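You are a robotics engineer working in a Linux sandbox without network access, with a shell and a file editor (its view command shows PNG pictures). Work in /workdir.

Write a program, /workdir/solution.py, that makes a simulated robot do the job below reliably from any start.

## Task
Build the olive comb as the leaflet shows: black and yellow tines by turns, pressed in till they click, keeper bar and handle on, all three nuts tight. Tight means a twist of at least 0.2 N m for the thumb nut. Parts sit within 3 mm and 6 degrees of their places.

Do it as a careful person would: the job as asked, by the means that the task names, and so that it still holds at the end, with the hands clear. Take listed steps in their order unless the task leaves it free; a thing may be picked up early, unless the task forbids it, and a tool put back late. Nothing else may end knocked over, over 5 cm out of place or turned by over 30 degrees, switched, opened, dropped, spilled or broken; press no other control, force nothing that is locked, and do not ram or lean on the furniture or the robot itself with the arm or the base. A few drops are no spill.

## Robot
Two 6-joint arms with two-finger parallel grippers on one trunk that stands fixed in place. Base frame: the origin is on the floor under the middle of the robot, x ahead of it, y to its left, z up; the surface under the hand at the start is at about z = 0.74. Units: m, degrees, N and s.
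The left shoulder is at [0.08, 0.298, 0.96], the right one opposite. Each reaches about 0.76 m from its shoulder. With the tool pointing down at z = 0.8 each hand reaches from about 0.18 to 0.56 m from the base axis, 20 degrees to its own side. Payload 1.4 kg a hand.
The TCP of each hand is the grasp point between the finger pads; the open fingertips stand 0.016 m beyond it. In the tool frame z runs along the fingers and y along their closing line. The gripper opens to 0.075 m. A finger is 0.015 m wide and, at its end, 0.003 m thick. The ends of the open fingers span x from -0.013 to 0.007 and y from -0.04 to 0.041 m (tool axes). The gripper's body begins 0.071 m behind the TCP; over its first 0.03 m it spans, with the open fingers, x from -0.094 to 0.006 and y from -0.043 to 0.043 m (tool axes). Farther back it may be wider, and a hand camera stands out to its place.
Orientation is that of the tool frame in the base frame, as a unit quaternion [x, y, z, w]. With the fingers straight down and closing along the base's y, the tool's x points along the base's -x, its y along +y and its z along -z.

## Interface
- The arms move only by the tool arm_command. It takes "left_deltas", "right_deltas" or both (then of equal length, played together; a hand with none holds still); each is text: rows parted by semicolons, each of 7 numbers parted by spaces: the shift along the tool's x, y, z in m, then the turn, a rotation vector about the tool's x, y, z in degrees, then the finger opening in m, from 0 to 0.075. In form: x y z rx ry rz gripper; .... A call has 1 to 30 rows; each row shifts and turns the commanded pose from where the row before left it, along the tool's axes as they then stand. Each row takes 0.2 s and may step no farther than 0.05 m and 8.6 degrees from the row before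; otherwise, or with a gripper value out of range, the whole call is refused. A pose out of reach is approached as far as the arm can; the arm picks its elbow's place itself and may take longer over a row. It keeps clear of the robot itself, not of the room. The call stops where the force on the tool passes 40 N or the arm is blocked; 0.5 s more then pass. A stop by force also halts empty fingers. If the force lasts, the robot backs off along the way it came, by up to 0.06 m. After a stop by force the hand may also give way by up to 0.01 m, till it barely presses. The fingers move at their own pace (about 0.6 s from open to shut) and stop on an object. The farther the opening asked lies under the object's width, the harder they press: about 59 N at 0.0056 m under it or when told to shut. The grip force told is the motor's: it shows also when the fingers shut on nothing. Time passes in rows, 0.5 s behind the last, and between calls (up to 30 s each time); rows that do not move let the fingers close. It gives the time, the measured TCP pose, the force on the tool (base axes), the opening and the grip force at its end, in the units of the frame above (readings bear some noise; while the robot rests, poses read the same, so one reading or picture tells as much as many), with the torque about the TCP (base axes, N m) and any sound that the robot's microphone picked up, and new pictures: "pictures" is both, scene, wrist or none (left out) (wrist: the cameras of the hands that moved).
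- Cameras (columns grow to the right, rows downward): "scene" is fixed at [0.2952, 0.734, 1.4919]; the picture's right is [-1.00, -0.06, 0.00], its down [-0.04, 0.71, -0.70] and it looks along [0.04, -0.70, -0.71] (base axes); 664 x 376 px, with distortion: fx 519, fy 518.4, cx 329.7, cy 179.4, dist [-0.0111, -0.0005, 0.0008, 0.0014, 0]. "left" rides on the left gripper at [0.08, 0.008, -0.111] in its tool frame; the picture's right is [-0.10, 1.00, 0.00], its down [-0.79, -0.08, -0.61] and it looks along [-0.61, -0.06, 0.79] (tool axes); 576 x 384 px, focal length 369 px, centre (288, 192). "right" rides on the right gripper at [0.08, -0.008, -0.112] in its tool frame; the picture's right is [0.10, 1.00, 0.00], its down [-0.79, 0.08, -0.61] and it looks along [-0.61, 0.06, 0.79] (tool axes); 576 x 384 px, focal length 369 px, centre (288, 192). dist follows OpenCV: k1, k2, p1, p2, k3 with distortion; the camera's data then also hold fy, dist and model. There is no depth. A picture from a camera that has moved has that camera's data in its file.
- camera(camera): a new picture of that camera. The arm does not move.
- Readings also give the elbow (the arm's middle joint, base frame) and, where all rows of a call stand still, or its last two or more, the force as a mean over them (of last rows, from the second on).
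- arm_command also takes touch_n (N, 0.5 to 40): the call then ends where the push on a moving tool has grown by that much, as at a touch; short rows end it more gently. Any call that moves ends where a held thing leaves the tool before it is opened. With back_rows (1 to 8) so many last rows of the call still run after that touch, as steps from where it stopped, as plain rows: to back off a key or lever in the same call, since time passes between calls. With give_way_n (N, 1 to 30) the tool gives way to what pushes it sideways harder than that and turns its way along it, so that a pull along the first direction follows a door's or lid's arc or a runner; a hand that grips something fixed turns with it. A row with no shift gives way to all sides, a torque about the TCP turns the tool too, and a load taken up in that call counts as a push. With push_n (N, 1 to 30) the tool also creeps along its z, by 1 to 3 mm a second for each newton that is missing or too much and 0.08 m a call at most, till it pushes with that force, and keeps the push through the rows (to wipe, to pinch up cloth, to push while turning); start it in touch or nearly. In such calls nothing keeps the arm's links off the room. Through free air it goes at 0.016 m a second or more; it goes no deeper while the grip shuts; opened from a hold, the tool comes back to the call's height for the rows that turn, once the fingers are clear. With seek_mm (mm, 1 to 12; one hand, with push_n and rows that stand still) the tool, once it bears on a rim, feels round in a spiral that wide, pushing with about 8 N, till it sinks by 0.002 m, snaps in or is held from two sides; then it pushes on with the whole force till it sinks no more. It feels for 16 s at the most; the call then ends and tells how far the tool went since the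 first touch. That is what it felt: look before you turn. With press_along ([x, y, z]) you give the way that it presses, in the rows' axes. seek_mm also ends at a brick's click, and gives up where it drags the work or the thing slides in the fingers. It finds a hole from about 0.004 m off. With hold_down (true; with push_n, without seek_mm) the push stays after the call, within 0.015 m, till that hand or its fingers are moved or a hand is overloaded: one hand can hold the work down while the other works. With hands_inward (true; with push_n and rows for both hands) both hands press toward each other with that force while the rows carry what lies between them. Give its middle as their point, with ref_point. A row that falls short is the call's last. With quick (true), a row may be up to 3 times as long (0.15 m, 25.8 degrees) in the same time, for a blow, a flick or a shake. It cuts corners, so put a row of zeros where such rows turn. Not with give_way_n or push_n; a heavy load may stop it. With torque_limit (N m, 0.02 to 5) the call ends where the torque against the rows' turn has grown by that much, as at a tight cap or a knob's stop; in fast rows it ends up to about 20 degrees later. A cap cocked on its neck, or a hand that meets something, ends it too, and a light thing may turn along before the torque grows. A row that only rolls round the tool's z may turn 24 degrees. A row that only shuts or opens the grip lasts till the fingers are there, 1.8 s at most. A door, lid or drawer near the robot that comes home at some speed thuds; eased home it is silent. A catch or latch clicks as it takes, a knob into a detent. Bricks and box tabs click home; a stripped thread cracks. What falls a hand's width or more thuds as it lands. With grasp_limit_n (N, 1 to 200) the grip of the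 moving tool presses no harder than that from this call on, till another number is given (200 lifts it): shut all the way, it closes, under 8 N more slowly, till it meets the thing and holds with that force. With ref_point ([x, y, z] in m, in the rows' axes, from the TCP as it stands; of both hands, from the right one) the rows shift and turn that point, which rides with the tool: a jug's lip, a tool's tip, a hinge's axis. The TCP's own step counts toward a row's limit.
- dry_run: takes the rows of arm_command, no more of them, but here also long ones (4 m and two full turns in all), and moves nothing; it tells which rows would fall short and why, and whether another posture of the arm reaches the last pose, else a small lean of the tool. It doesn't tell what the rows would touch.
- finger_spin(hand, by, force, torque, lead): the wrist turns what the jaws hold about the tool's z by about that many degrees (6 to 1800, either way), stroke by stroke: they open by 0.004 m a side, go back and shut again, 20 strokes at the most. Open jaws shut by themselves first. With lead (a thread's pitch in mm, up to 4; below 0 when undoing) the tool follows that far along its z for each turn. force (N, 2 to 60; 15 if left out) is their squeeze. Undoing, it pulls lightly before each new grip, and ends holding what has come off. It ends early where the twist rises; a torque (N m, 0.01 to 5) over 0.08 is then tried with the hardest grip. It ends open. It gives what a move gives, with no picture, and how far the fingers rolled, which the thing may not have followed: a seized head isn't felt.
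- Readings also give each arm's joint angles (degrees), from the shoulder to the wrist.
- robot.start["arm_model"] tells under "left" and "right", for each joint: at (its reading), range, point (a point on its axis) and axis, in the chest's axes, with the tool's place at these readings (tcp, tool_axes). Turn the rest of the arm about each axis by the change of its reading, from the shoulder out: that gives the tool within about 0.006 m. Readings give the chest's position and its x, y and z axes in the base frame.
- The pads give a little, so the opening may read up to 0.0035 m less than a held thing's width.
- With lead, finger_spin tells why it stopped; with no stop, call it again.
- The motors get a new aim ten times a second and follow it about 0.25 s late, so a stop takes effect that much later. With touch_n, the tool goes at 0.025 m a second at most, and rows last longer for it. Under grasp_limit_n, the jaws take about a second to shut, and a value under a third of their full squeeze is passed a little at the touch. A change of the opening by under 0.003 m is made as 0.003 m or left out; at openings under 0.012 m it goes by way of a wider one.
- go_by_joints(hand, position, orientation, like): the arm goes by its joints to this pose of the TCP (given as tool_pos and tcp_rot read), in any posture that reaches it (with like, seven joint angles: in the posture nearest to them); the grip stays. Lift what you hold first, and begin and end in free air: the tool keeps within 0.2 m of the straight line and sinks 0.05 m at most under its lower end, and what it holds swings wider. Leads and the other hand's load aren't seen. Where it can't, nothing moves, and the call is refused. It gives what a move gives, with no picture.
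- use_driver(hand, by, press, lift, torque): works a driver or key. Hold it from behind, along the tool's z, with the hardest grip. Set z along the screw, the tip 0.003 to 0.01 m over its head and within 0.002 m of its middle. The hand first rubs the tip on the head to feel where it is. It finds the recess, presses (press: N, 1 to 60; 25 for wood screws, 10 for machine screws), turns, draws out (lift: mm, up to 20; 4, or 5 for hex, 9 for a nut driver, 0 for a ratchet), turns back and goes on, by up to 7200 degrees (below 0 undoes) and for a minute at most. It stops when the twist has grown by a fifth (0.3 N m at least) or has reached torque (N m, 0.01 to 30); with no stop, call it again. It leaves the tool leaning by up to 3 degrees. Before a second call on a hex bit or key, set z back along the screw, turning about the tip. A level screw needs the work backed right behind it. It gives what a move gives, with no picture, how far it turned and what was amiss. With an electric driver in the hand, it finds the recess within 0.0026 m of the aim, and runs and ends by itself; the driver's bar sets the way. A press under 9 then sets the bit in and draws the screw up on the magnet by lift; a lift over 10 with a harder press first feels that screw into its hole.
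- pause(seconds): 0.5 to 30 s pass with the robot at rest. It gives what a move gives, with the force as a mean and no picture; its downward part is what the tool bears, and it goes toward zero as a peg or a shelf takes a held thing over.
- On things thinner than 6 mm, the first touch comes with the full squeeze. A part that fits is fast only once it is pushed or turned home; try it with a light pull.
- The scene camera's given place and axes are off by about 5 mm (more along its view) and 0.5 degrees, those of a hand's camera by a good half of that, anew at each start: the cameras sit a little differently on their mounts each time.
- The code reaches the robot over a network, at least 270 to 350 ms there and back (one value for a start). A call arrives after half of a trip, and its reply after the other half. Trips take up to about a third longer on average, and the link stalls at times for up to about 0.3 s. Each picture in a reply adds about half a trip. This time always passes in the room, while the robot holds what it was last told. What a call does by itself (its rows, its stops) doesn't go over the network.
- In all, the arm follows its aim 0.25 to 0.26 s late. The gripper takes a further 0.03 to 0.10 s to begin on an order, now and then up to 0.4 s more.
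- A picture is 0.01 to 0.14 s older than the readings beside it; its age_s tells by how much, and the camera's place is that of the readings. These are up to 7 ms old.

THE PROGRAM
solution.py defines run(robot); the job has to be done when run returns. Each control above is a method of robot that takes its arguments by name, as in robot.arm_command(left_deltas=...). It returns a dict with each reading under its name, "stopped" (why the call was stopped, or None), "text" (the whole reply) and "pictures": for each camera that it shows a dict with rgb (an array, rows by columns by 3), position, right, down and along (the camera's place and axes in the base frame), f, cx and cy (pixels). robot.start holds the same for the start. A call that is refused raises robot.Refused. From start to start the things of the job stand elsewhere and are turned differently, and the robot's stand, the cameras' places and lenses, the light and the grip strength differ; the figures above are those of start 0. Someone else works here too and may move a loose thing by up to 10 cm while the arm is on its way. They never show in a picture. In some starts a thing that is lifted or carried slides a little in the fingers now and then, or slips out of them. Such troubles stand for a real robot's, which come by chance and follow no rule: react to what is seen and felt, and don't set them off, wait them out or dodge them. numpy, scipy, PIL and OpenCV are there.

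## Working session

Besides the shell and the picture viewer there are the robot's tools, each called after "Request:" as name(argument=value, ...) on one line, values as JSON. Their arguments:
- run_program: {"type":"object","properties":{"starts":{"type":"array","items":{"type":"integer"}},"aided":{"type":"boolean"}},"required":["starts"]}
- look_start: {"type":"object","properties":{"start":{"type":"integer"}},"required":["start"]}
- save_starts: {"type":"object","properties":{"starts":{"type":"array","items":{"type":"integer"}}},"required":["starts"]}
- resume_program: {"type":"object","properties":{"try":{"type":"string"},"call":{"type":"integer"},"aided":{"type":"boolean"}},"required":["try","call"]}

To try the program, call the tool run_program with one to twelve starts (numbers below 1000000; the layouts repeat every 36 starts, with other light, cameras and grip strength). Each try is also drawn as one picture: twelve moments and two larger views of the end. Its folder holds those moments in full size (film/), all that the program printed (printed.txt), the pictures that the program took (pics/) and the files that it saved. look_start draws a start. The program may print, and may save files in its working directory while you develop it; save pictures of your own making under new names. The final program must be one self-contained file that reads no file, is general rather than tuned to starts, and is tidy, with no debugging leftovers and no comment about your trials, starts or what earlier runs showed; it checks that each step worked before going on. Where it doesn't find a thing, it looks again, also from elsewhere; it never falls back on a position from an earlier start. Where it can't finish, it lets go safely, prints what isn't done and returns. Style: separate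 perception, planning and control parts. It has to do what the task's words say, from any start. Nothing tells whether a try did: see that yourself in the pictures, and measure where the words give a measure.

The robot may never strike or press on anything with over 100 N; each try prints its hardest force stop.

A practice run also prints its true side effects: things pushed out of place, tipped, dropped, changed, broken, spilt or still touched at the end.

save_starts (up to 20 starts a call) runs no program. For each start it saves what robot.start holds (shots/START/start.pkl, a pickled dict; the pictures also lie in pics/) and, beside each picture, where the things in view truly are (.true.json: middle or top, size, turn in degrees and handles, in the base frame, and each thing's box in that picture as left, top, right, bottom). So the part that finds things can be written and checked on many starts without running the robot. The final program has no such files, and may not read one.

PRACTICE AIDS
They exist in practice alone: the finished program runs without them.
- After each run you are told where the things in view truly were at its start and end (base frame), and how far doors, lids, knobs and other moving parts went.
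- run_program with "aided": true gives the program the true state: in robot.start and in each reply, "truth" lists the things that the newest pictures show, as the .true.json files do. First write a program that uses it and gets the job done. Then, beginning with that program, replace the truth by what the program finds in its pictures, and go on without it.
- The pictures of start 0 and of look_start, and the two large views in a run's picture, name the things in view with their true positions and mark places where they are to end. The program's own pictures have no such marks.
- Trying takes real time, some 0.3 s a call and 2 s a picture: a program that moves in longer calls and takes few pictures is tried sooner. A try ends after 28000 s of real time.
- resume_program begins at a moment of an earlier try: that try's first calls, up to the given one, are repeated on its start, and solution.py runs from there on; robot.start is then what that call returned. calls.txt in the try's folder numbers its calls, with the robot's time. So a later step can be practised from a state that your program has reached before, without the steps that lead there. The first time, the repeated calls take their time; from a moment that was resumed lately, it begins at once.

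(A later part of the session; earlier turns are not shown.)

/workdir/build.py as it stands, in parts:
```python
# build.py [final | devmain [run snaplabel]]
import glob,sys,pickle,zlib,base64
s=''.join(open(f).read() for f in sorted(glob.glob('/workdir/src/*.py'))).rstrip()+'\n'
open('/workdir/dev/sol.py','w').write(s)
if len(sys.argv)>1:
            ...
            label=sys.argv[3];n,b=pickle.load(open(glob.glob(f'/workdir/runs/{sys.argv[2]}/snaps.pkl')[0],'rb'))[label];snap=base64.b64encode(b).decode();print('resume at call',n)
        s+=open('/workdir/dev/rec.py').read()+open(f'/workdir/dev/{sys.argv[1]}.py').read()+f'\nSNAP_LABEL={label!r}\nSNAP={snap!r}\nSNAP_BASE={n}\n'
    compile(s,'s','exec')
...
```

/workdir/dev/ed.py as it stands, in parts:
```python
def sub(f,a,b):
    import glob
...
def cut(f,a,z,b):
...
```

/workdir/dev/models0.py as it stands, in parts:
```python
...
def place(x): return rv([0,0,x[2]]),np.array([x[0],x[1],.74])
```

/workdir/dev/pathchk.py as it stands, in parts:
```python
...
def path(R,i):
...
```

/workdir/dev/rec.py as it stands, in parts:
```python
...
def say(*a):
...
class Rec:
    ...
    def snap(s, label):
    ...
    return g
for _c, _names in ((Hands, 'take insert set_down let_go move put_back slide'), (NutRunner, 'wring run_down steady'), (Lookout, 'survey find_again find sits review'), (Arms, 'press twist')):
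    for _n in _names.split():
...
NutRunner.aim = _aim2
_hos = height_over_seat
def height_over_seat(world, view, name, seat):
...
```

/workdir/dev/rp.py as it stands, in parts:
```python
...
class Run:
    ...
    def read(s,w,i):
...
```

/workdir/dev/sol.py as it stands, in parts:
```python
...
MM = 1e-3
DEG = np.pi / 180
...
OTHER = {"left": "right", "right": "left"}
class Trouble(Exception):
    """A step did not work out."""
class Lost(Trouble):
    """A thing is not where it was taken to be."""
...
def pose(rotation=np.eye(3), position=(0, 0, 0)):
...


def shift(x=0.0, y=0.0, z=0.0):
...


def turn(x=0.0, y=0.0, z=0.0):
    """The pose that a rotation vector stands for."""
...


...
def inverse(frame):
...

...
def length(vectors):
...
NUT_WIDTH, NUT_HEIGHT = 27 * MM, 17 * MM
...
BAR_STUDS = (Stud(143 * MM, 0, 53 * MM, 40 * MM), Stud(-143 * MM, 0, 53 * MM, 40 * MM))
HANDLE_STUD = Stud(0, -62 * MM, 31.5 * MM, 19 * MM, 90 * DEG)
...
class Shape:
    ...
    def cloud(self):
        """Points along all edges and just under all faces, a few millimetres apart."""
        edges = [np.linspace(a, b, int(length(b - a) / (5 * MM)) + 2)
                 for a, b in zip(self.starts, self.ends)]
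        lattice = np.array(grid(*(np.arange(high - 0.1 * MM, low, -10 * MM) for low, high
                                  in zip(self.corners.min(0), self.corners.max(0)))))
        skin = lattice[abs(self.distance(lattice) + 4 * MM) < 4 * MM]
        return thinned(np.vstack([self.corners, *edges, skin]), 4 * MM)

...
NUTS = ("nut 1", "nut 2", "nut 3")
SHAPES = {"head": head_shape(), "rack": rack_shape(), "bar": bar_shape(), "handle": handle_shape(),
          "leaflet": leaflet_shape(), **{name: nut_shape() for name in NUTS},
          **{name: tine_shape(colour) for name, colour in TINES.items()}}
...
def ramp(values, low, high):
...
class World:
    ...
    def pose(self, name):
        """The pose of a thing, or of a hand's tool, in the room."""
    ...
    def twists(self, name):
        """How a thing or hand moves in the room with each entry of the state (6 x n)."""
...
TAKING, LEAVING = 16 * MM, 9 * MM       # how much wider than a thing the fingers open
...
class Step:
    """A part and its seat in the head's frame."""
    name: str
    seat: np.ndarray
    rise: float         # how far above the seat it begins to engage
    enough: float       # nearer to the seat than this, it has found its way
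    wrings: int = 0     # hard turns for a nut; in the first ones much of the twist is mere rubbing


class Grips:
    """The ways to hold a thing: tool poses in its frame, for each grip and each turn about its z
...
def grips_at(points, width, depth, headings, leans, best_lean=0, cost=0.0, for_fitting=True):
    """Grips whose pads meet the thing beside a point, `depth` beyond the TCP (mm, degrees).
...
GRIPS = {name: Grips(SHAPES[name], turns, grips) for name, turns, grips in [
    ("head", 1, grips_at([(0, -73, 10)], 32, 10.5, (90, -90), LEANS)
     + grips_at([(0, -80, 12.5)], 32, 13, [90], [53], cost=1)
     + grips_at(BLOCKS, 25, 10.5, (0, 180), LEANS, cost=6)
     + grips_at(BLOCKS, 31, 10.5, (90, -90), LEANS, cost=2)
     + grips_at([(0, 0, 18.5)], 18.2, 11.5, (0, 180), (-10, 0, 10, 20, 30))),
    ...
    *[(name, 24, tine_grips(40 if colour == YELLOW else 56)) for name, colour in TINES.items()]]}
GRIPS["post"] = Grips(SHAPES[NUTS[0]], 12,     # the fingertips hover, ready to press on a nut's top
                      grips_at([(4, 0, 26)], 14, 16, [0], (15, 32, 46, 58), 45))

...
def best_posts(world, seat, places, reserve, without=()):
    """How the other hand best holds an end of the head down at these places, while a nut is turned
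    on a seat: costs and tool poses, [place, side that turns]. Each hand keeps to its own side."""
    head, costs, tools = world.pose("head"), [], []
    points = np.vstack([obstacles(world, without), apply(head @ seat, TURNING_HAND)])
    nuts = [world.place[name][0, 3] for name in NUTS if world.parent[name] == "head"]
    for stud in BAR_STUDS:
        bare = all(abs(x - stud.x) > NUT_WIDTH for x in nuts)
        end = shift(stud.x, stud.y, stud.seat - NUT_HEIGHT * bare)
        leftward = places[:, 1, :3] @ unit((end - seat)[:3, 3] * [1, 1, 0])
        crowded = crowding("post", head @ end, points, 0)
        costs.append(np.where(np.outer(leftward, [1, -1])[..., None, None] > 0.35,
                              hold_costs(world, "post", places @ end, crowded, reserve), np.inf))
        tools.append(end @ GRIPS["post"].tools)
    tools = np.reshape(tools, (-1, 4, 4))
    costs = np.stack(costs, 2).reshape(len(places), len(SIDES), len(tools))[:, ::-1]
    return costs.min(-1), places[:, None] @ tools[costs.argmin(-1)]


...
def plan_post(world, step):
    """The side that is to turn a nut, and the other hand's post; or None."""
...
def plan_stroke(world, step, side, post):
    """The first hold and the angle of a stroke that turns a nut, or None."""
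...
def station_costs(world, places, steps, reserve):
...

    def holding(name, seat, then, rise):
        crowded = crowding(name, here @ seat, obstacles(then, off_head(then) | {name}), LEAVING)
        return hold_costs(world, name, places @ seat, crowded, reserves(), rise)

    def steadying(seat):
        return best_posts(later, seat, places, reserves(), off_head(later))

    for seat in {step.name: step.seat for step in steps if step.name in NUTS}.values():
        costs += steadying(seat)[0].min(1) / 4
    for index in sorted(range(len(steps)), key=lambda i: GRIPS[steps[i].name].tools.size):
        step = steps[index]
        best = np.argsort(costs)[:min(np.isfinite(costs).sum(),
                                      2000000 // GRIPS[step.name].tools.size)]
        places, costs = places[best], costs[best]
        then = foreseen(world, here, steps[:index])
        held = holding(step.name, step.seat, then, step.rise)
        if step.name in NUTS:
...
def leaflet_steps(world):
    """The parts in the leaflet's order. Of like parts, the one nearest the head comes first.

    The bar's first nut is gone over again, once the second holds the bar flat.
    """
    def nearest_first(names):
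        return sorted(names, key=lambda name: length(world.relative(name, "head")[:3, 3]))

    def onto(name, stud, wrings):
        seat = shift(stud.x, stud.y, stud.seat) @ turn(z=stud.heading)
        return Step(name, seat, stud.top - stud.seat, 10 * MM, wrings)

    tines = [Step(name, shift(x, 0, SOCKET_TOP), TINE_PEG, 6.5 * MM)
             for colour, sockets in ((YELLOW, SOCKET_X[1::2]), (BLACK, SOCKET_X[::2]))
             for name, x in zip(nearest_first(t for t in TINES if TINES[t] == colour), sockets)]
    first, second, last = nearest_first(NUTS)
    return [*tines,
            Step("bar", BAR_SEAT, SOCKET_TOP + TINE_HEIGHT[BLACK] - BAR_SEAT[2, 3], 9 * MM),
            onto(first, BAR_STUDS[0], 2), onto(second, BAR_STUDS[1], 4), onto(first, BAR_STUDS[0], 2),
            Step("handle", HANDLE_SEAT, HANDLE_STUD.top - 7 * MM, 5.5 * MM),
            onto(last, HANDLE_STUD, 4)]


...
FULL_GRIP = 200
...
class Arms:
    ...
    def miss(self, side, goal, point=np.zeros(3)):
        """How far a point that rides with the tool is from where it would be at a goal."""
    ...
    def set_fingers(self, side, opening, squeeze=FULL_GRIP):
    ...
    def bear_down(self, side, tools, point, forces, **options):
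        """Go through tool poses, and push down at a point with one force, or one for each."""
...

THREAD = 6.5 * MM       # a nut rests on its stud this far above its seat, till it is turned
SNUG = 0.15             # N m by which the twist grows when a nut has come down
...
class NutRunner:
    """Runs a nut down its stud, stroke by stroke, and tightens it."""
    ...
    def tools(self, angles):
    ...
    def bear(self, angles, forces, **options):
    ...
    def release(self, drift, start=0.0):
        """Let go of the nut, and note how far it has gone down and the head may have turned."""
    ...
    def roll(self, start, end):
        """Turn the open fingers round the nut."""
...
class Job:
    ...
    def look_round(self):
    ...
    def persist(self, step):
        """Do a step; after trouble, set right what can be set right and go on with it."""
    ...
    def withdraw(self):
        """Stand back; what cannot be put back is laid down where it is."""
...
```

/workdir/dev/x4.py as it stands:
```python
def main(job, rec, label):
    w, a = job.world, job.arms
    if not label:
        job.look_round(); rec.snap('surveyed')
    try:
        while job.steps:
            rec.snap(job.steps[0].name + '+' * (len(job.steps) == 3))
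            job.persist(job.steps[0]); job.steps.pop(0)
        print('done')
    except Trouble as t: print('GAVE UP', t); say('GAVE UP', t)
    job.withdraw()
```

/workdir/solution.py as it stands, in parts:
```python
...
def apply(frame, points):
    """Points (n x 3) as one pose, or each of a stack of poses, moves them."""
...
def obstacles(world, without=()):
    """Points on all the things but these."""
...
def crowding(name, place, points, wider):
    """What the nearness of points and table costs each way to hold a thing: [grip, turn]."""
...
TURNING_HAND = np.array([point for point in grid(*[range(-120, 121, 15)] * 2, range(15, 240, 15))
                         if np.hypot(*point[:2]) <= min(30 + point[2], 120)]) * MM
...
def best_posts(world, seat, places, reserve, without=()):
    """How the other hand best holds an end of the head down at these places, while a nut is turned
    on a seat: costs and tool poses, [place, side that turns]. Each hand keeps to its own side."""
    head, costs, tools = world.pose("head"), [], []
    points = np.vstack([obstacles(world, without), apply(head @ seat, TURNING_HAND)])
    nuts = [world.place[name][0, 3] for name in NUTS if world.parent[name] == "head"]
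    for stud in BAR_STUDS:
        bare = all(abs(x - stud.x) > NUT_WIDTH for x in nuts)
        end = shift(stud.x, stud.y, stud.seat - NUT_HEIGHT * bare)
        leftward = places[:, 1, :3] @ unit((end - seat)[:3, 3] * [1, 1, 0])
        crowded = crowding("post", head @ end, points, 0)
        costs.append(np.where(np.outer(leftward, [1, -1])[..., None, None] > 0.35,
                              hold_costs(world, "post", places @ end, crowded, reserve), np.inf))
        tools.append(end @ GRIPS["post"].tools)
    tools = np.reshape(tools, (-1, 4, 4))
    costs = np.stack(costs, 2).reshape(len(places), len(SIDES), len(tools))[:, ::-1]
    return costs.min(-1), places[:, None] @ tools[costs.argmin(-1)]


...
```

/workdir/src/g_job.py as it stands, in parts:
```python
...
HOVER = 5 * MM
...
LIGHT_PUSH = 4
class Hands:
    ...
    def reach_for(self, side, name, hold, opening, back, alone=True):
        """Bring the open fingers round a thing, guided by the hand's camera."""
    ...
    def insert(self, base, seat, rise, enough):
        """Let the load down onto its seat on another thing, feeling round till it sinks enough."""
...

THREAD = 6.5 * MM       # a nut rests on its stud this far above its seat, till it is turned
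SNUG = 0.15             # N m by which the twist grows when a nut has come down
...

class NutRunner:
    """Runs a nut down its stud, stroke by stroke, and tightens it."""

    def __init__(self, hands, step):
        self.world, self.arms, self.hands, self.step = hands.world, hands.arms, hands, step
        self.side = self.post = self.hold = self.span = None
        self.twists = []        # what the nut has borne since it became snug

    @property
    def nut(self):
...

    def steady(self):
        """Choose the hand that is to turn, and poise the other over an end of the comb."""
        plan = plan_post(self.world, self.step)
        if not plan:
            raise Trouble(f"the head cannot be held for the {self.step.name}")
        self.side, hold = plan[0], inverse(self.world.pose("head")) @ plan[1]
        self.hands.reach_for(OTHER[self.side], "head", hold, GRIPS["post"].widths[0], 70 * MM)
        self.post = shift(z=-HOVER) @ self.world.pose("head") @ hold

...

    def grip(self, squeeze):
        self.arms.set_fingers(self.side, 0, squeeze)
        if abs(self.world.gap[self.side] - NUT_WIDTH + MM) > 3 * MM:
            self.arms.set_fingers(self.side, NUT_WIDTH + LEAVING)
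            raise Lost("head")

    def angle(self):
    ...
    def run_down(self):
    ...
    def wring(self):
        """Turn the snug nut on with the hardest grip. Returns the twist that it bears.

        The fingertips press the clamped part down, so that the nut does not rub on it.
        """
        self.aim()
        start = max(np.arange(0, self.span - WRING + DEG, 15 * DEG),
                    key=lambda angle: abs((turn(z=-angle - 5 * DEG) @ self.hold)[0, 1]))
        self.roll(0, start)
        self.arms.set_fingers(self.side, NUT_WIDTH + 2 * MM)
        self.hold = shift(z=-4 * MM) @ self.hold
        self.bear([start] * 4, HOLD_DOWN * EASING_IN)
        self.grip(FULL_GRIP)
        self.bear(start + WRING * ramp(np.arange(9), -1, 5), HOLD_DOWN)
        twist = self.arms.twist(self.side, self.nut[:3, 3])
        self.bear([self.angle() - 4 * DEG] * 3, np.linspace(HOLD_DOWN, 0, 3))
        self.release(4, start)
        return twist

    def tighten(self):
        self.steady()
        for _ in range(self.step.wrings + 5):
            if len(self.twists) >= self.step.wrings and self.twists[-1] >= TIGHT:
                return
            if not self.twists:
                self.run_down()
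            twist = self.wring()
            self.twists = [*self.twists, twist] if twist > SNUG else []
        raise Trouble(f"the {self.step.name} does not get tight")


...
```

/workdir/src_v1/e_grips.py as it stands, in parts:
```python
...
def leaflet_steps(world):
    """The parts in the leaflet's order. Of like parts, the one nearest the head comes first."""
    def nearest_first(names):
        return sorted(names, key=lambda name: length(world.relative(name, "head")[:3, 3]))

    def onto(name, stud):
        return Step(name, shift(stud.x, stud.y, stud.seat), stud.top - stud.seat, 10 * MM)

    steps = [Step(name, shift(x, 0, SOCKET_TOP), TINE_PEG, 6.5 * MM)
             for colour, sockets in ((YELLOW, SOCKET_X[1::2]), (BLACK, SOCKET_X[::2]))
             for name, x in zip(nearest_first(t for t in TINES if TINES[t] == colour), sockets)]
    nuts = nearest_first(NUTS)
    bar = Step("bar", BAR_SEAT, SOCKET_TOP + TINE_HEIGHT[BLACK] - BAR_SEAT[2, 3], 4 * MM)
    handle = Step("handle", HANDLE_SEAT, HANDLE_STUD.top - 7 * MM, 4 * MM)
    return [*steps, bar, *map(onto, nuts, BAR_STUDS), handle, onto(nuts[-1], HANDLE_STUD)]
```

```bash
cd /workdir && cp -r src src_v8 && cat dev/ed.py && python - <<'E'
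import sys; sys.path.insert(0,'dev')
from ed import *
sub('e','''    wrings: int = 0     # hard turns for a nut; in the first ones much of the twist is mere rubbing
''','')
sub('e','''GRIPS["post"] = Grips(SHAPES[NUTS[0]], 12,     # the fingertips hover, ready to press on a nut's top
                      grips_at([(4, 0, 26)], 14, 16, [0], (15, 32, 46, 58), 45))''',
'''GRIPS["post"] = Grips(SHAPES[NUTS[0]], 12,     # the fingertips are just over the bar, at a stud
                      grips_at([(4, 0, 9)], 27, 16, [0], (15, 32, 46, 58), 45))''')
sub('e','''    nuts = [world.place[name][0, 3] for name in NUTS if world.parent[name] == "head"]
    for stud in BAR_STUDS:
        bare = all(abs(x - stud.x) > NUT_WIDTH for x in nuts)
        end = shift(stud.x, stud.y, stud.seat - NUT_HEIGHT * bare)
''','''    for stud in BAR_STUDS:
        end = shift(stud.x, stud.y, stud.seat)
''')
sub('e','''"""How the other hand best holds an end of the head down at these places, while a nut is turned
    on a seat:''','''"""How the other hand best holds an end of the head at these places, while a nut is turned on
    a seat:''')
sub('e','''    for seat in {step.name: step.seat for step in steps if step.name in NUTS}.values():
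''','''    for seat in (step.seat for step in steps if step.name in NUTS):
''')
sub('e','''    """The parts in the leaflet's order. Of like parts, the one nearest the head comes first.

    The bar's first nut is gone over again, once the second holds the bar flat.
    """
''','''    """The parts in the leaflet's order. Of like parts, the one nearest the head comes first."""
''')
sub('e','def onto(name, stud, wrings):','def onto(name, stud):')
sub('e','10 * MM, wrings)','10 * MM)')
sub('e','onto(first, BAR_STUDS[0], 2), onto(second, BAR_STUDS[1], 4), onto(first, BAR_STUDS[0], 2),','onto(first, BAR_STUDS[0]), onto(second, BAR_STUDS[1]),')
sub('e','onto(last, HANDLE_STUD, 4)]','onto(last, HANDLE_STUD)]')
cut('g','THREAD = 6.5','class NutRunner','''THREAD = 6 * MM         # a nut rests on its stud this far above its seat, till it is turned
SNUG = 0.15             # N m by which the twist grows when a nut has come down
TIGHT = 0.32            # N m as they are read, which is with the wrist's friction
WRING = 30 * DEG
WRINGS = 4              # in the first ones, much of the twist is mere rubbing
HOLD_DOWN = 8           # N with which the fingertips keep the clamped part down
EASING_IN = np.array([1 / 3, 2 / 3, 1, 1])
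ASTRIDE = 14 * MM       # fingers this wide apart rest on the bar on both sides of a stud


''')
cut('g','    def steady(self):','    def grip(self, squeeze)','''    @contextlib.contextmanager
    def steadied(self):
        """Choose the hand that is to turn, and have the other hold an end of the comb meanwhile.

        It holds the nut there, too lightly to undo it, or else it presses on the bar.
        """
        world, arms, plan = self.world, self.arms, plan_post(self.world, self.step)
        if not plan:
            raise Trouble(f"the head cannot be held for the {self.step.name}")
        self.side, other, hold = plan[0], OTHER[plan[0]], inverse(world.pose("head")) @ plan[1]
        self.hands.reach_for(other, "head", hold, NUT_WIDTH + TAKING, 70 * MM)
        arms.set_fingers(other, ASTRIDE, 25)
        on_bar = world.gap[other] < ASTRIDE + 5 * MM
        self.post = shift(z=-HOVER * on_bar) @ world.pose("head") @ hold
        self.steadying = 12 if on_bar else LIGHT_PUSH
        try:
            yield
        finally:
            if not on_bar:
                arms.set_fingers(other, NUT_WIDTH + LEAVING)

    def aim(self):
        """Keep the comb down with one hand, and put the other's open fingers round the nut."""
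        arms, name, other = self.arms, self.step.name, OTHER[self.side]
        arms.bear_down(other, [self.post] * 4, self.post[:3, 3], self.steadying * EASING_IN)
        if length(arms.miss(other, self.post)) > 14 * MM:
            raise Lost("head")
        plan = plan_stroke(self.world, self.step, self.side, self.post)
        if not plan:
            raise Trouble(f"the {name} cannot be turned where it is")
        self.hold, self.span = plan
        self.hands.reach_for(self.side, name, self.hold, NUT_WIDTH + LEAVING, 55 * MM, alone=False)

''')
sub('g','self.side = self.post = self.hold = self.span = None','self.side = self.hold = self.span = self.post = self.steadying = None')
sub('g','ramp(np.arange(9), -1, 5), HOLD_DOWN)','ramp(np.arange(28), -1, 24), HOLD_DOWN)')
sub('g','self.angle() - 4 * DEG','self.angle() - DEG')
cut('g','    def tighten(self):','\n\n# ====','''    def tighten(self):
        with self.steadied():
            for _ in range(WRINGS + 5):
                if len(self.twists) >= WRINGS and self.twists[-1] >= TIGHT:
                    return
                if not self.twists:
                    self.run_down()
                twist = self.wring()
                self.twists = [*self.twists, twist] if twist > SNUG else []
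        raise Trouble(f"the {self.step.name} does not get tight")
''')
E
python build.py; cat dev/t_plan.py; sed -n '/^class NutRunner/,/^# Job: the steps/p' src/g_job.py | tail -25
```

```text
def sub(f,a,b):
    import glob
    f=f if '/' in f else glob.glob(f'/workdir/src/{f}_*.py')[0]
    s=open(f).read(); assert s.count(a)==1,(f,s.count(a),a); open(f,'w').write(s.replace(a,b,1))
def cut(f,a,z,b):
    "replace from a up to (not including) z"
    import glob
    f=f if '/' in f else glob.glob(f'/workdir/src/{f}_*.py')[0]
    s=open(f).read(); assert s.count(a)==1,(f,s.count(a),a); i=s.index(a); j=s.index(z,i+len(a)) if z else len(s); open(f,'w').write(s[:i]+b+s[j:])
import sys,pickle,time,os;sys.path.insert(0,'/workdir');sys.path.insert(0,'/workdir/dev');os.chdir('/workdir')
from sol import *
import sol as S,tab
from mont import mont
np.set_printoptions(precision=2,suppress=True,linewidth=200)
LEAF=pickle.load(open('dev/leaf.pkl','rb'))
def tp(t):
    T=on_table(*t['centre'][:2],t['yaw']*DEG)
    return T@shift(y=.035) if t['name']=='comb head' else T
def mk(i):
    d=pickle.load(open(f'shots/{i}/start.pkl','rb'));w=World(d['pictures']['scene']);T=tab.truth(i)
    for h in SIDES: w.read_arm(h,solve_joints(inverse(ARM_BASE[h])@parking(h))[0],.075)
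    g=lambda n:[tp(t) for t in T if t['name']==n]
    w.put('head',g('comb head')[0]);w.put('bar',g('keeper bar')[0]);w.put('handle',g('comb handle')[0]);w.put('leaflet',LEAF[i])
    L=g('long tine');w.put('rack',on_table(*np.mean([t[:2,3] for t in L],0),yaw_of(L[0]))@shift(y=-.024))
    for c in (BLACK,YELLOW):
        for n,s in zip([n for n in TINES if TINES[n]==c],RACK_SLOTS[c]): w.put(n,s,parent='rack')
    N=g('thumb nut');rng=np.random.default_rng(i)
    v=View('scene',d['pictures']['scene']);v.classify(w.eye('scene'));w.put('nut 1',np.eye(4))
    N+=[c for c in candidates(w,[v],'nut 1',WORK_AREA) if all(length(c[:2,3]-n[:2,3])>.03 for n in N)]
    for n,p in zip(NUTS,N): w.put(n,p)
    if os.environ.get('ERR'):
        r=np.random.default_rng(i+int(os.environ['ERR']))
        for h in SIDES: w.errors[h][[0,1,9,10,11]]=r.normal(size=5)*[.008,.008,3*DEG,2*DEG,2*DEG]
    for n in NUTS[len(N):]:
        while True:
            p=shift(*rng.uniform(-.08,.02,1),*rng.uniform(-.12,.1,1))@N[0]
            if gaps(w,w.things(),p,footprint(n))>.03: w.put(n,p);break
    P=obstacles(w)[:-1,:2];w.table=(P.min(0)-[0,.11],P.max(0)+[0,.11])
    return w
def draw(ws,lab):
    a=np.full((300,400,3),255,np.uint8);px=lambda p:np.c_[200-(p[:,1]+.05)*330,300-(p[:,0]-.02)*330].astype(np.int32)
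    cv2.rectangle(a,*map(tuple,px(np.array(ws[0].table))),(200,200,200),1)
    for k,w in enumerate(ws):
        for n in w.things():
            col={'head':(0,100,255),'bar':(120,120,120),'handle':(30,80,140),'rack':(100,200,220),'leaflet':(255,200,200)}.get(n,(0,160,0) if n in NUTS else (0,0,0))
            for s in SHAPES[n].solids:
                h=cv2.convexHull(px(apply(w.pose(n),s.corners)))
                cv2.fillConvexPoly(a,h,col) if k==1 else cv2.polylines(a,[h],True,col if k==0 else (255,0,255) if n=='head' else col)
    for h in SIDES: cv2.circle(a,tuple(px(ARM_BASE[h][None,:3,3])[0]),4,(0,0,0),-1)
    cv2.putText(a,str(lab),(3,22),0,.7,(0,0,255),2);return a
if __name__=='__main__':
  ims=[]
  for i in eval(sys.argv[1]):
    w=mk(i);t0=time.time();steps=leaflet_steps(w);ws=[w.fork()];s=f'{i:2d}'
    try:
      served=0
      for k,st in enumerate(steps):
        if served<=0:
            for n in w.loose_parts():
              for res in (AMPLE,SCANT,SCANT):
                if not can_take(w,n,res):
                    P=plan_slide(w,n,res)
                    if P: w.put(n,P[3]@w.pose(n));s+=f' [SLIDE {n} {res} {P[2]} {P[3][:2,3]}]'
                    elif res==SCANT and (m:=plan_clearing(w,n)): w.put(*m);s+=f' [CLEAR {m[0]}]'
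            moves,served=plan_arrangement(w,steps[k:]);s+=f' <{served}>'
            for n,p in moves:
                g=plan_grip(w,n,p);sp=w.joints_for(SIDES[g[0]],w.pose(n)@GRIPS[n].tools[g[1],g[2]])[1];s+=' !%d'%(sp/MM) if sp<.026 else '';w.put(n,p);s+=' [H%s%d %.2f,%.2f,%d]'%('LR'[g[0]],g[1],p[0,3],p[1,3],yaw_of(p)/DEG) if n=='head' else ' [%s]'%n[0]
            ws.append(w.fork())
        g=plan_grip(w,st.name,w.pose('head')@st.seat,st.rise)
        sp=min(w.joints_for(SIDES[g[0]],w.pose(st.name)@GRIPS[st.name].tools[g[1],g[2]])[1],1)
        c=costs_at(w,st.name,w.pose('head')@st.seat,LEAVING,st.rise)[g[0],g[1]];sp2=w.joints_for(SIDES[g[0]],w.pose('head')@st.seat@GRIPS[st.name].tools[g[1],c.argmin()])[1]
        if min(sp,sp2)<.026: s+=' !%s:%d/%d'%(st.name[0],sp/MM,sp2/MM)
        lean=lambda T:round(np.arccos(-T[2,2])/DEG)
        if k>11 and k!=15: s+=' %s%s%d'%(st.name[0],'LR'[g[0]],lean(GRIPS[st.name].tools[g[1],0]))
        if st.name in NUTS:
            h,po=plan_post(w,st);T,sp=plan_stroke(w,st,h,po);N=w.pose('head')@st.seat;s+='{%d}'%(wrist_room(w,{h:np.array([N@turn(z=-a)@T for a in np.linspace(0,sp,9)]),OTHER[h]:po}).min()/MM);s+='/%s%d%s%s'%(h[0],lean(T),'' if sp>2 else ':%d'%round(sp/DEG),'' if po is None else '+%d'%lean(po))
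        w.put(st.name,st.seat,parent='head');served-=1
    except Trouble as e: s+=' FAIL '+str(e)
    print(s,'%.0fs'%(time.time()-t0),flush=True);ims.append(draw(ws,i))
  mont(ims,sys.argv[2] if len(sys.argv)>2 else 'v/a.png',5,.9)
        self.roll(0, start)
        self.arms.set_fingers(self.side, NUT_WIDTH + 2 * MM)
        self.hold = shift(z=-4 * MM) @ self.hold
        self.bear([start] * 4, HOLD_DOWN * EASING_IN)
        self.grip(FULL_GRIP)
        self.bear(start + WRING * ramp(np.arange(28), -1, 24), HOLD_DOWN)
        twist = self.arms.twist(self.side, self.nut[:3, 3])
        self.bear([self.angle() - DEG] * 3, np.linspace(HOLD_DOWN, 0, 3))
        self.release(4, start)
        return twist

    def tighten(self):
        with self.steadied():
            for _ in range(WRINGS + 5):
                if len(self.twists) >= WRINGS and self.twists[-1] >= TIGHT:
                    return
                if not self.twists:
                    self.run_down()
                twist = self.wring()
                self.twists = [*self.twists, twist] if twist > SNUG else []
        raise Trouble(f"the {self.step.name} does not get tight")


# =============================================================================================
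# Job: the steps
```

```bash
cd /workdir && python - <<'E'
import sys; sys.path.insert(0,'dev')
from ed import *
sub('g','THREAD = 6 * MM         #','THREAD = 6.5 * MM       #')
sub('dev/rec.py',"'wring run_down steady'","'wring run_down'")
sub('dev/rec.py',"_hos = height_over_seat","""def true_angle(self):
    T = self.arms.reply.get('truth') or []
    H = [t for t in T if t['name'] == 'comb head']; N = [t for t in T if 'nut' in t['name'] and length(np.array(t['centre']) - self.nut[:3, 3]) < .045 and t['centre'][2] > .76]
    return ((H[0]['yaw'] - N[0]['yaw']) % 360 if H and N else np.nan), (H[0]['yaw'] if H else np.nan)
_wring = NutRunner.wring
def _wring2(self, *a):
    n, h = true_angle(self); r = _wring(self, *a); n2, h2 = true_angle(self)
    say('WRUNG', self.step.name, 'lean %d' % round(np.arccos(min(1, -self.hold[2, 2])) / DEG), 'nut %.0f head %.0f' % ((n2 - n + 180) % 360 - 180, h2 - h), 'W', r, 'at %.0f' % n2); return r
NutRunner.wring = _wring2
def listed_last(job, rec):
    cs = [t['centre'] for t in rec.start.get('truth') or [] if 'nut' in t['name']]
    if cs:
        ks = [i for i, s in enumerate(job.steps) if s.name in NUTS]; names = [job.steps[i].name for i in ks]
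        far = [min(length(job.world.pose(n)[:3, 3] - c) for c in cs) for n in names]
        if np.argmax(far) == 2: names[1:] = names[:0:-1]
        for i, n in zip(ks, names): s = job.steps[i]; job.steps[i] = Step(n, s.seat, s.rise, s.enough)
_hos = height_over_seat""")
for f in ('x4','x5'):
    s=open(f'dev/{f}.py').read().replace("job.look_round(); ","job.look_round(); listed_last(job, rec); ").replace(" + '+' * (len(job.steps) == 3)","");open(f'dev/{f}.py','w').write(s)
E
cat > dev/x9.py <<'E'
_sc = stroke_costs; LEAN = [None]
def stroke_costs(*a):
    c = _sc(*a)
    if LEAN[0] is not None:
        leans = np.arccos((-GRIPS[NUTS[0]].tools[:, 0, 2, 2]).clip(-1, 1)) / DEG
        c = c + (100 * abs(leans - LEAN[0]))[:, None, None]
    return c
def wring(self, force, rows, way=1):
    self.aim()
    start = max(np.arange(0, self.span - WRING + DEG, 15 * DEG), key=lambda angle: abs((turn(z=-angle - 5 * DEG) @ self.hold)[0, 1]))
    if way < 0: start += WRING
    self.roll(0, start)
    self.arms.set_fingers(self.side, NUT_WIDTH + 2 * MM)
    if force:
        self.hold = shift(z=-4 * MM) @ self.hold
        self.bear([start] * 4, force * EASING_IN)
    n, h = true_angle(self)
    self.grip(FULL_GRIP)
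    self.bear(start + way * WRING * ramp(np.arange(rows + 3), -1, rows - 1), force)
    twist = self.arms.twist(self.side, self.nut[:3, 3]); F = self.arms.reply[self.side + '_contact_force']
    self.bear([self.angle() - way * DEG] * 3, np.linspace(force, 0, 3))
    self.release(4, start); n2, h2 = true_angle(self)
    self.world.place[self.step.name] = self.step.seat
    say('EXP', force, rows, way, round(np.arccos(min(1, -self.hold[2, 2])) / DEG), round(np.arctan2(*(turn(z=-start) @ self.hold)[1::-1, 1]) / DEG), '%.0f %.0f' % ((n2 - n + 180) % 360 - 180, h2 - h), twist, F)
    return (n2 - n + 180) % 360 - 180
COMBOS = [(0, 6, 8), (30, 25, 8), (10, 6, 8), (48, 25, 8), (0, 25, 0), (30, 6, 8), (10, 25, 8), (30, 25, 16), (30, 25, 0), (20, 25, 8)]
def main(job, rec, label):
    w, a = job.world, job.arms
    if not label:
        job.look_round(); listed_last(job, rec); rec.snap('surveyed'); job.steps = job.steps[11:]
    try:
        while job.steps:
            rec.snap(job.steps[0].name); last = job.steps[0]
            job.persist(job.steps[0]); job.steps.pop(0)
        r = job.runners[last]; rec.snap('tight')
        n = sum(float(l.split(' nut ')[2].split()[0]) for l in _OUT if 'WRUNG ' + last.name in l)
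        k = int(abs(rec.start['left_tool_pos'][0]) * 1e4) % 2 * 5
        with r.steadied():
            for lean, rows, force in COMBOS[k:k + 5] if np.isfinite(n) else []:
                LEAN[0] = 0
                for _ in range(9):
                    if n > 10: n += wring(r, 16, 15, -1)
                LEAN[0] = lean; say('COMBO', lean, rows, force, 'from %.0f' % n)
                for _ in range(4): n += wring(r, force, rows)
        print('done')
    except Trouble as t: print('GAVE UP', t); say('GAVE UP', t)
    job.withdraw()
E
python build.py x9; cd dev; export OMP_NUM_THREADS=1; timeout 500 python fake2.py 20 | tail -3; grep -c . /tmp/out.txt; grep "TROUBLE\|WRUNG\|Error\|POST" /tmp/out.txt | head -20 | cut -c1-150; tail -3 /tmp/out.txt | cut -c1-200
```

```text
GAVE UP the head is not where it was
334
[84 188]   POST left [-25.9   8.7 -42.1] [-0.2, -0.1, 0.0] room 608
[84 188] TROUBLE the head is not where it was ['tighten', 'run_down', '_aim2', 'aim']
[93 207]   POST left [-24.7   8.2 -41.7] [-0.2, -0.1, 0.0] room 535
[93 207] TROUBLE the head is not where it was ['tighten', 'run_down', '_aim2', 'aim']
[102 227]   POST left [-24.6   8.  -41.7] [-0.2, -0.1, 0.0] room 570
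[102 227] TROUBLE the head is not where it was ['tighten', 'run_down', '_aim2', 'aim']
[111 246]   POST left [-37.4   9.  -49.4] [-0.2, -0.1, 0.0] room 548
[111 246] TROUBLE the head is not where it was ['tighten', 'run_down', '_aim2', 'aim']
[120 267]   POST left [-23.2   7.6 -41.3] [-0.2, -0.1, 0.0] room 531
[120 267] TROUBLE the head is not where it was ['tighten', 'run_down', '_aim2', 'aim']
[129 288]   POST left [-23.    7.6 -41.3] [-0.2, -0.1, 0.0] room 559
[129 288] TROUBLE the head is not where it was ['tighten', 'run_down', '_aim2', 'aim']
[138 308]   POST left [-32.1  13.7 -45.6] [-0.2, -0.1, 0.0] room 601
[138 308] TROUBLE the head is not where it was ['tighten', 'run_down', '_aim2', 'aim']
[147 329]   POST left [-39.8  13.2 -52.8] [-0.2, -0.1, 0.0] room 594
[147 329] TROUBLE the head is not where it was ['tighten', 'run_down', '_aim2', 'aim']
[156 348]   POST left [-25.6   8.5 -42. ] [-0.2, -0.1, 0.0] room 570
[156 348] TROUBLE the head is not where it was ['tighten', 'run_down', '_aim2', 'aim']
[165 369]   POST left [-31.8   0.9 -52.8] [-0.2, -0.1, 0.0] room 483
[165 369] TROUBLE the head is not where it was ['tighten', 'run_down', '_aim2', 'aim']
[184 415]   TEXT  snap
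[184 415]     travel l [ 200.  500. 1000.] lean 0 miss [ 0.  -0.1  0.1] bias [-0.   0.  -0.   0.1 -0.  -0. ] [0.3 0.  0.3 0.7 0.1 0. ] F [-0.2, -0.1, 0.0] gap 14.0
[184 415] real time 267.91 cpu 268.46 pictures 61
```

```bash
cd /workdir && tail -25 dev/fake2.py | cut -c1-220
```

```text
        s.start=pickle.load(open(f'/workdir/shots/{i}/start.pkl','rb'));s.r=dict(s.start);s.T={h:S.pose(R.from_quat(s.r[h+'_tcp_rot']).as_matrix(),s.r[h+'_tool_pos']) for h in S.SIDES};s.n=0
    def arm_command(s,**k):
        s.r['stopped']=None;s.r['text']='snap';s.r['left_ft_torque']=s.r['right_ft_torque']=[0,0,.4]
        for h in S.SIDES:
            if h+'_deltas' in k:
                rows=np.array([[float(x) for x in r.split()] for r in k[h+'_deltas'].split(';')]);m=3 if k.get('quick') else 1
                assert np.linalg.norm(rows[:,:3],axis=1).max()<.05*m and np.linalg.norm(rows[:,3:6],axis=1).max()<8.6*m and len(rows)<=30
                if 'torque_limit' in k and s.n>=19: rows=rows[:1]
                for r in rows: s.T[h]=s.T[h]@S.nudge(np.r_[r[:3],r[3:6]*S.DEG])
                q=S.solve_joints(S.inverse(S.ARM_BASE[h])@s.T[h])[0];g=rows[-1,6]
                if g>0: s.r[h+'_finger_gap']=g;s.g=g
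                else: s.r[h+'_finger_gap']=s.g-.016 if min(abs(s.g-.036),abs(s.g-.029))>1e-4 else .0265
                s.r.update({h+'_tool_pos':s.T[h][:3,3],h+'_tcp_rot':R.from_matrix(s.T[h][:3,:3]).as_quat(),h+'_joint angles':np.insert(q/S.DEG*S.READING_SIGNS[h]+S.READING_ZEROS,2,0)})
                s.r['time']+=.2*len(rows)+.9
        if 'torque_limit' in k:
            s.n+=1
            if s.n>=20: s.r['stopped']='torque'
        if abs(getattr(s,'g',0)-.043)<1e-4: s.n=0
        return {**s.r,'pictures':{}}
    def camera(s,camera): s.r['time']+=.5;return {'text':'','pictures':{camera:s.start['pictures'][camera]}}
def survey(self,s):
    for n in w0.things(): self.world.put(n,w0.place[n],parent=w0.parent[n])
    self.world.table=w0.table
S.STEADYING=0;S.Lookout.survey=survey;S.track=lambda *a:True;S.recognise=lambda *a:True;S.height_over_seat=lambda *a:0.0
S.run(F(i))
```

```bash
cd /workdir && sed -i 's/^S.STEADYING=0;/S.Arms.leverage=lambda *a:np.zeros(6);/' dev/fake2.py && cd dev && export OMP_NUM_THREADS=1 && sed 's/ if np.isfinite(n) else \[\]//' -i ../solution.py && timeout 500 python fake2.py 20 | tail -3; grep "TROUBLE\|WRUNG\|Error\|EXP\|COMBO" /tmp/out.txt | head -24 | cut -c1-150; cd ..; python build.py x9
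```

```text
GAVE UP the nut 2 cannot be brought to its place
[189 434] WRUNG nut 1 lean 0 nut nan head nan W 0.40 at nan
[200 461] WRUNG nut 1 lean 0 nut nan head nan W 0.40 at nan
[211 488] WRUNG nut 1 lean 0 nut nan head nan W 0.40 at nan
[222 514] WRUNG nut 1 lean 0 nut nan head nan W 0.40 at nan
[225 525] TROUBLE the nut 2 cannot be brought to its place ['arrange', 'plan_arrangement', 'plan_arrangement']
[226 530] TROUBLE the nut 2 cannot be brought to its place ['arrange', 'plan_arrangement', 'plan_arrangement']
[226 530] TROUBLE the nut 2 cannot be brought to its place ['arrange', 'plan_arrangement', 'plan_arrangement']
[226 530] TROUBLE the nut 2 cannot be brought to its place ['arrange', 'plan_arrangement', 'plan_arrangement']
[226 530] TROUBLE the nut 2 cannot be brought to its place ['arrange', 'plan_arrangement', 'plan_arrangement']
[226 530] TROUBLE the nut 2 cannot be brought to its place ['arrange', 'plan_arrangement', 'plan_arrangement']
[226 530] TROUBLE the nut 2 cannot be brought to its place ['arrange', 'plan_arrangement', 'plan_arrangement']
[226 530] TROUBLE the nut 2 cannot be brought to its place ['arrange', 'plan_arrangement', 'plan_arrangement']
[226 530] TROUBLE the nut 2 cannot be brought to its place ['arrange', 'plan_arrangement', 'plan_arrangement']
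[226 530] TROUBLE the nut 2 cannot be brought to its place ['arrange', 'plan_arrangement', 'plan_arrangement']
[226 530] TROUBLE the nut 2 cannot be brought to its place ['arrange', 'plan_arrangement', 'plan_arrangement']
[226 530] TROUBLE the nut 2 cannot be brought to its place ['arrange', 'plan_arrangement', 'plan_arrangement']
```

```bash
cd /workdir && python - <<'E'
import sys; sys.path.insert(0,'dev')
from ed import *
sub('e','''    points = np.vstack([obstacles(world, without), apply(head @ seat, TURNING_HAND)])
''','''    without = {*without, *(name for name in NUTS if world.parent[name] == "head")}
    points = np.vstack([obstacles(world, without), apply(head @ seat, TURNING_HAND)])
''')
sub('e','crowding("post", head @ end, points, 0)','crowding("post", head @ end, points, TAKING)')
E
python build.py x9; cd dev && export OMP_NUM_THREADS=1 && sed 's/ if np.isfinite(n) else \[\]//' -i ../solution.py && (timeout 560 python fake2.py 20 | tail -3 & cd ..; timeout 560 python dev/t_plan.py "range(18,30)" v/a.png; wait); grep "TROUBLE\|WRUNG\|Error\|EXP\|COMBO" /tmp/out.txt | tail -n +8 | head -16 | cut -c1-150; cd ..; python build.py x9
```

```text
18 [CLEAR nut 1] [SLIDE handle 0.004 0 [-0.05 -0.04]] <11> [HL48 0.54,0.36,150] <5> [b] [h] [n] [n] [HL10 0.55,0.42,0] [HL30 0.52,-0.16,-80] nR0{92}/r10:90+32 nR30{101}/l30:60+15 hR0{39}/r30+46 36s
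done
19 <16> [n] [HL2 0.44,0.06,-100] nR0{70}/r0:60+15 nL0{79}/l0:90+15 hR10{39}/l30:90+46 16s
20 <16> [h] [HR5 0.44,-0.01,-59] nR20{57}/r10:90+15 nR30{97}/l10:60+15 hR10{39}/r30+46 17s
21 <16> [n] [HL4 0.47,-0.00,-100] nR20{95}/r10:90+15 nL0{79}/l0:90+15 hR10{39}/l30:90+46 15s
22 <16> [h] [n] [HL5 0.44,-0.00,-100] nR20{103}/r10:90+15 nL0{79}/l0:90+15 hL10{37}/l30:90+46 16s
23 <14> [b] [h] [n] [HR62 0.45,-0.11,110] nR0{97}/l10:60+15 nR30{79}/r0:90+15 <2> [n] !25 [HR9 0.51,-0.09,-140] hR10{39}/l30:90+46 26s
24 [SLIDE handle 0.026000000000000002 0 [-0.04 -0.01]] [SLIDE nut 3 0.026000000000000002 0.075 [-0.05  0.04]] <14> [n] [HR47 0.43,-0.04,110] nR30{97}/l10:60+15 nR0{79}/r0:90+15 <2> [n] !9 [HR9 0.49,-0.36,-40] !h:23/139 hR10{30}/r0:90+58 28s
25 <16> [n] [HL1 0.42,-0.01,-109] nR0{97}/r10:60+15 nL0{79}/l0:90+15 hR10{28}/l30+46 16s
26 <16> [h] [n] [n] [HL3 0.46,0.01,-100] nR0{70}/r0:60+15 nL0{79}/l0:90+15 hR10{39}/l30:90+46 16s
27 <16> [b] [n] [HL1 0.43,0.06,-100] nR0{70}/r0:60+15 nL0{79}/l0:90+15 hL10{39}/l30:90+46 17s
28 <16> [n] [n] [HR3 0.45,0.00,-100] nR0{82}/r0:60+15 nL0{79}/l0:90+15 hR10{37}/l30:90+46 16s
29 <16> [h] [n] [HL3 0.45,0.07,-100] nR30{70}/r0:60+15 nL0{79}/l0:90+15 hR10{28}/l30+46 17s
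[368 868] WRUNG nut 2 lean 10 nut nan head nan W 0.40 at nan
[512 1182] WRUNG nut 3 lean 0 nut nan head nan W 0.40 at nan
[522 1204] WRUNG nut 3 lean 0 nut nan head nan W 0.40 at nan
[532 1226] WRUNG nut 3 lean 0 nut nan head nan W 0.40 at nan
[542 1248] WRUNG nut 3 lean 0 nut nan head nan W 0.40 at nan
[552 1280] COMBO 0 6 8 from nan
[562 1300] EXP 8 6 1 0 165 nan nan 0.40 [-0.2, -0.1, 0.0]
[572 1319] EXP 8 6 1 0 165 nan nan 0.40 [-0.2, -0.1, 0.0]
[582 1337] EXP 8 6 1 0 165 nan nan 0.40 [-0.2, -0.1, 0.0]
[592 1355] EXP 8 6 1 0 165 nan nan 0.40 [-0.2, -0.1, 0.0]
[592 1355] COMBO 30 25 8 from nan
[602 1378] EXP 8 25 1 30 135 nan nan 0.40 [-0.2, -0.1, 0.0]
[612 1401] EXP 8 25 1 30 135 nan nan 0.40 [-0.2, -0.1, 0.0]
[622 1424] EXP 8 25 1 30 135 nan nan 0.40 [-0.2, -0.1, 0.0]
[632 1447] EXP 8 25 1 30 135 nan nan 0.40 [-0.2, -0.1, 0.0]
[632 1447] COMBO 10 6 8 from nan
```

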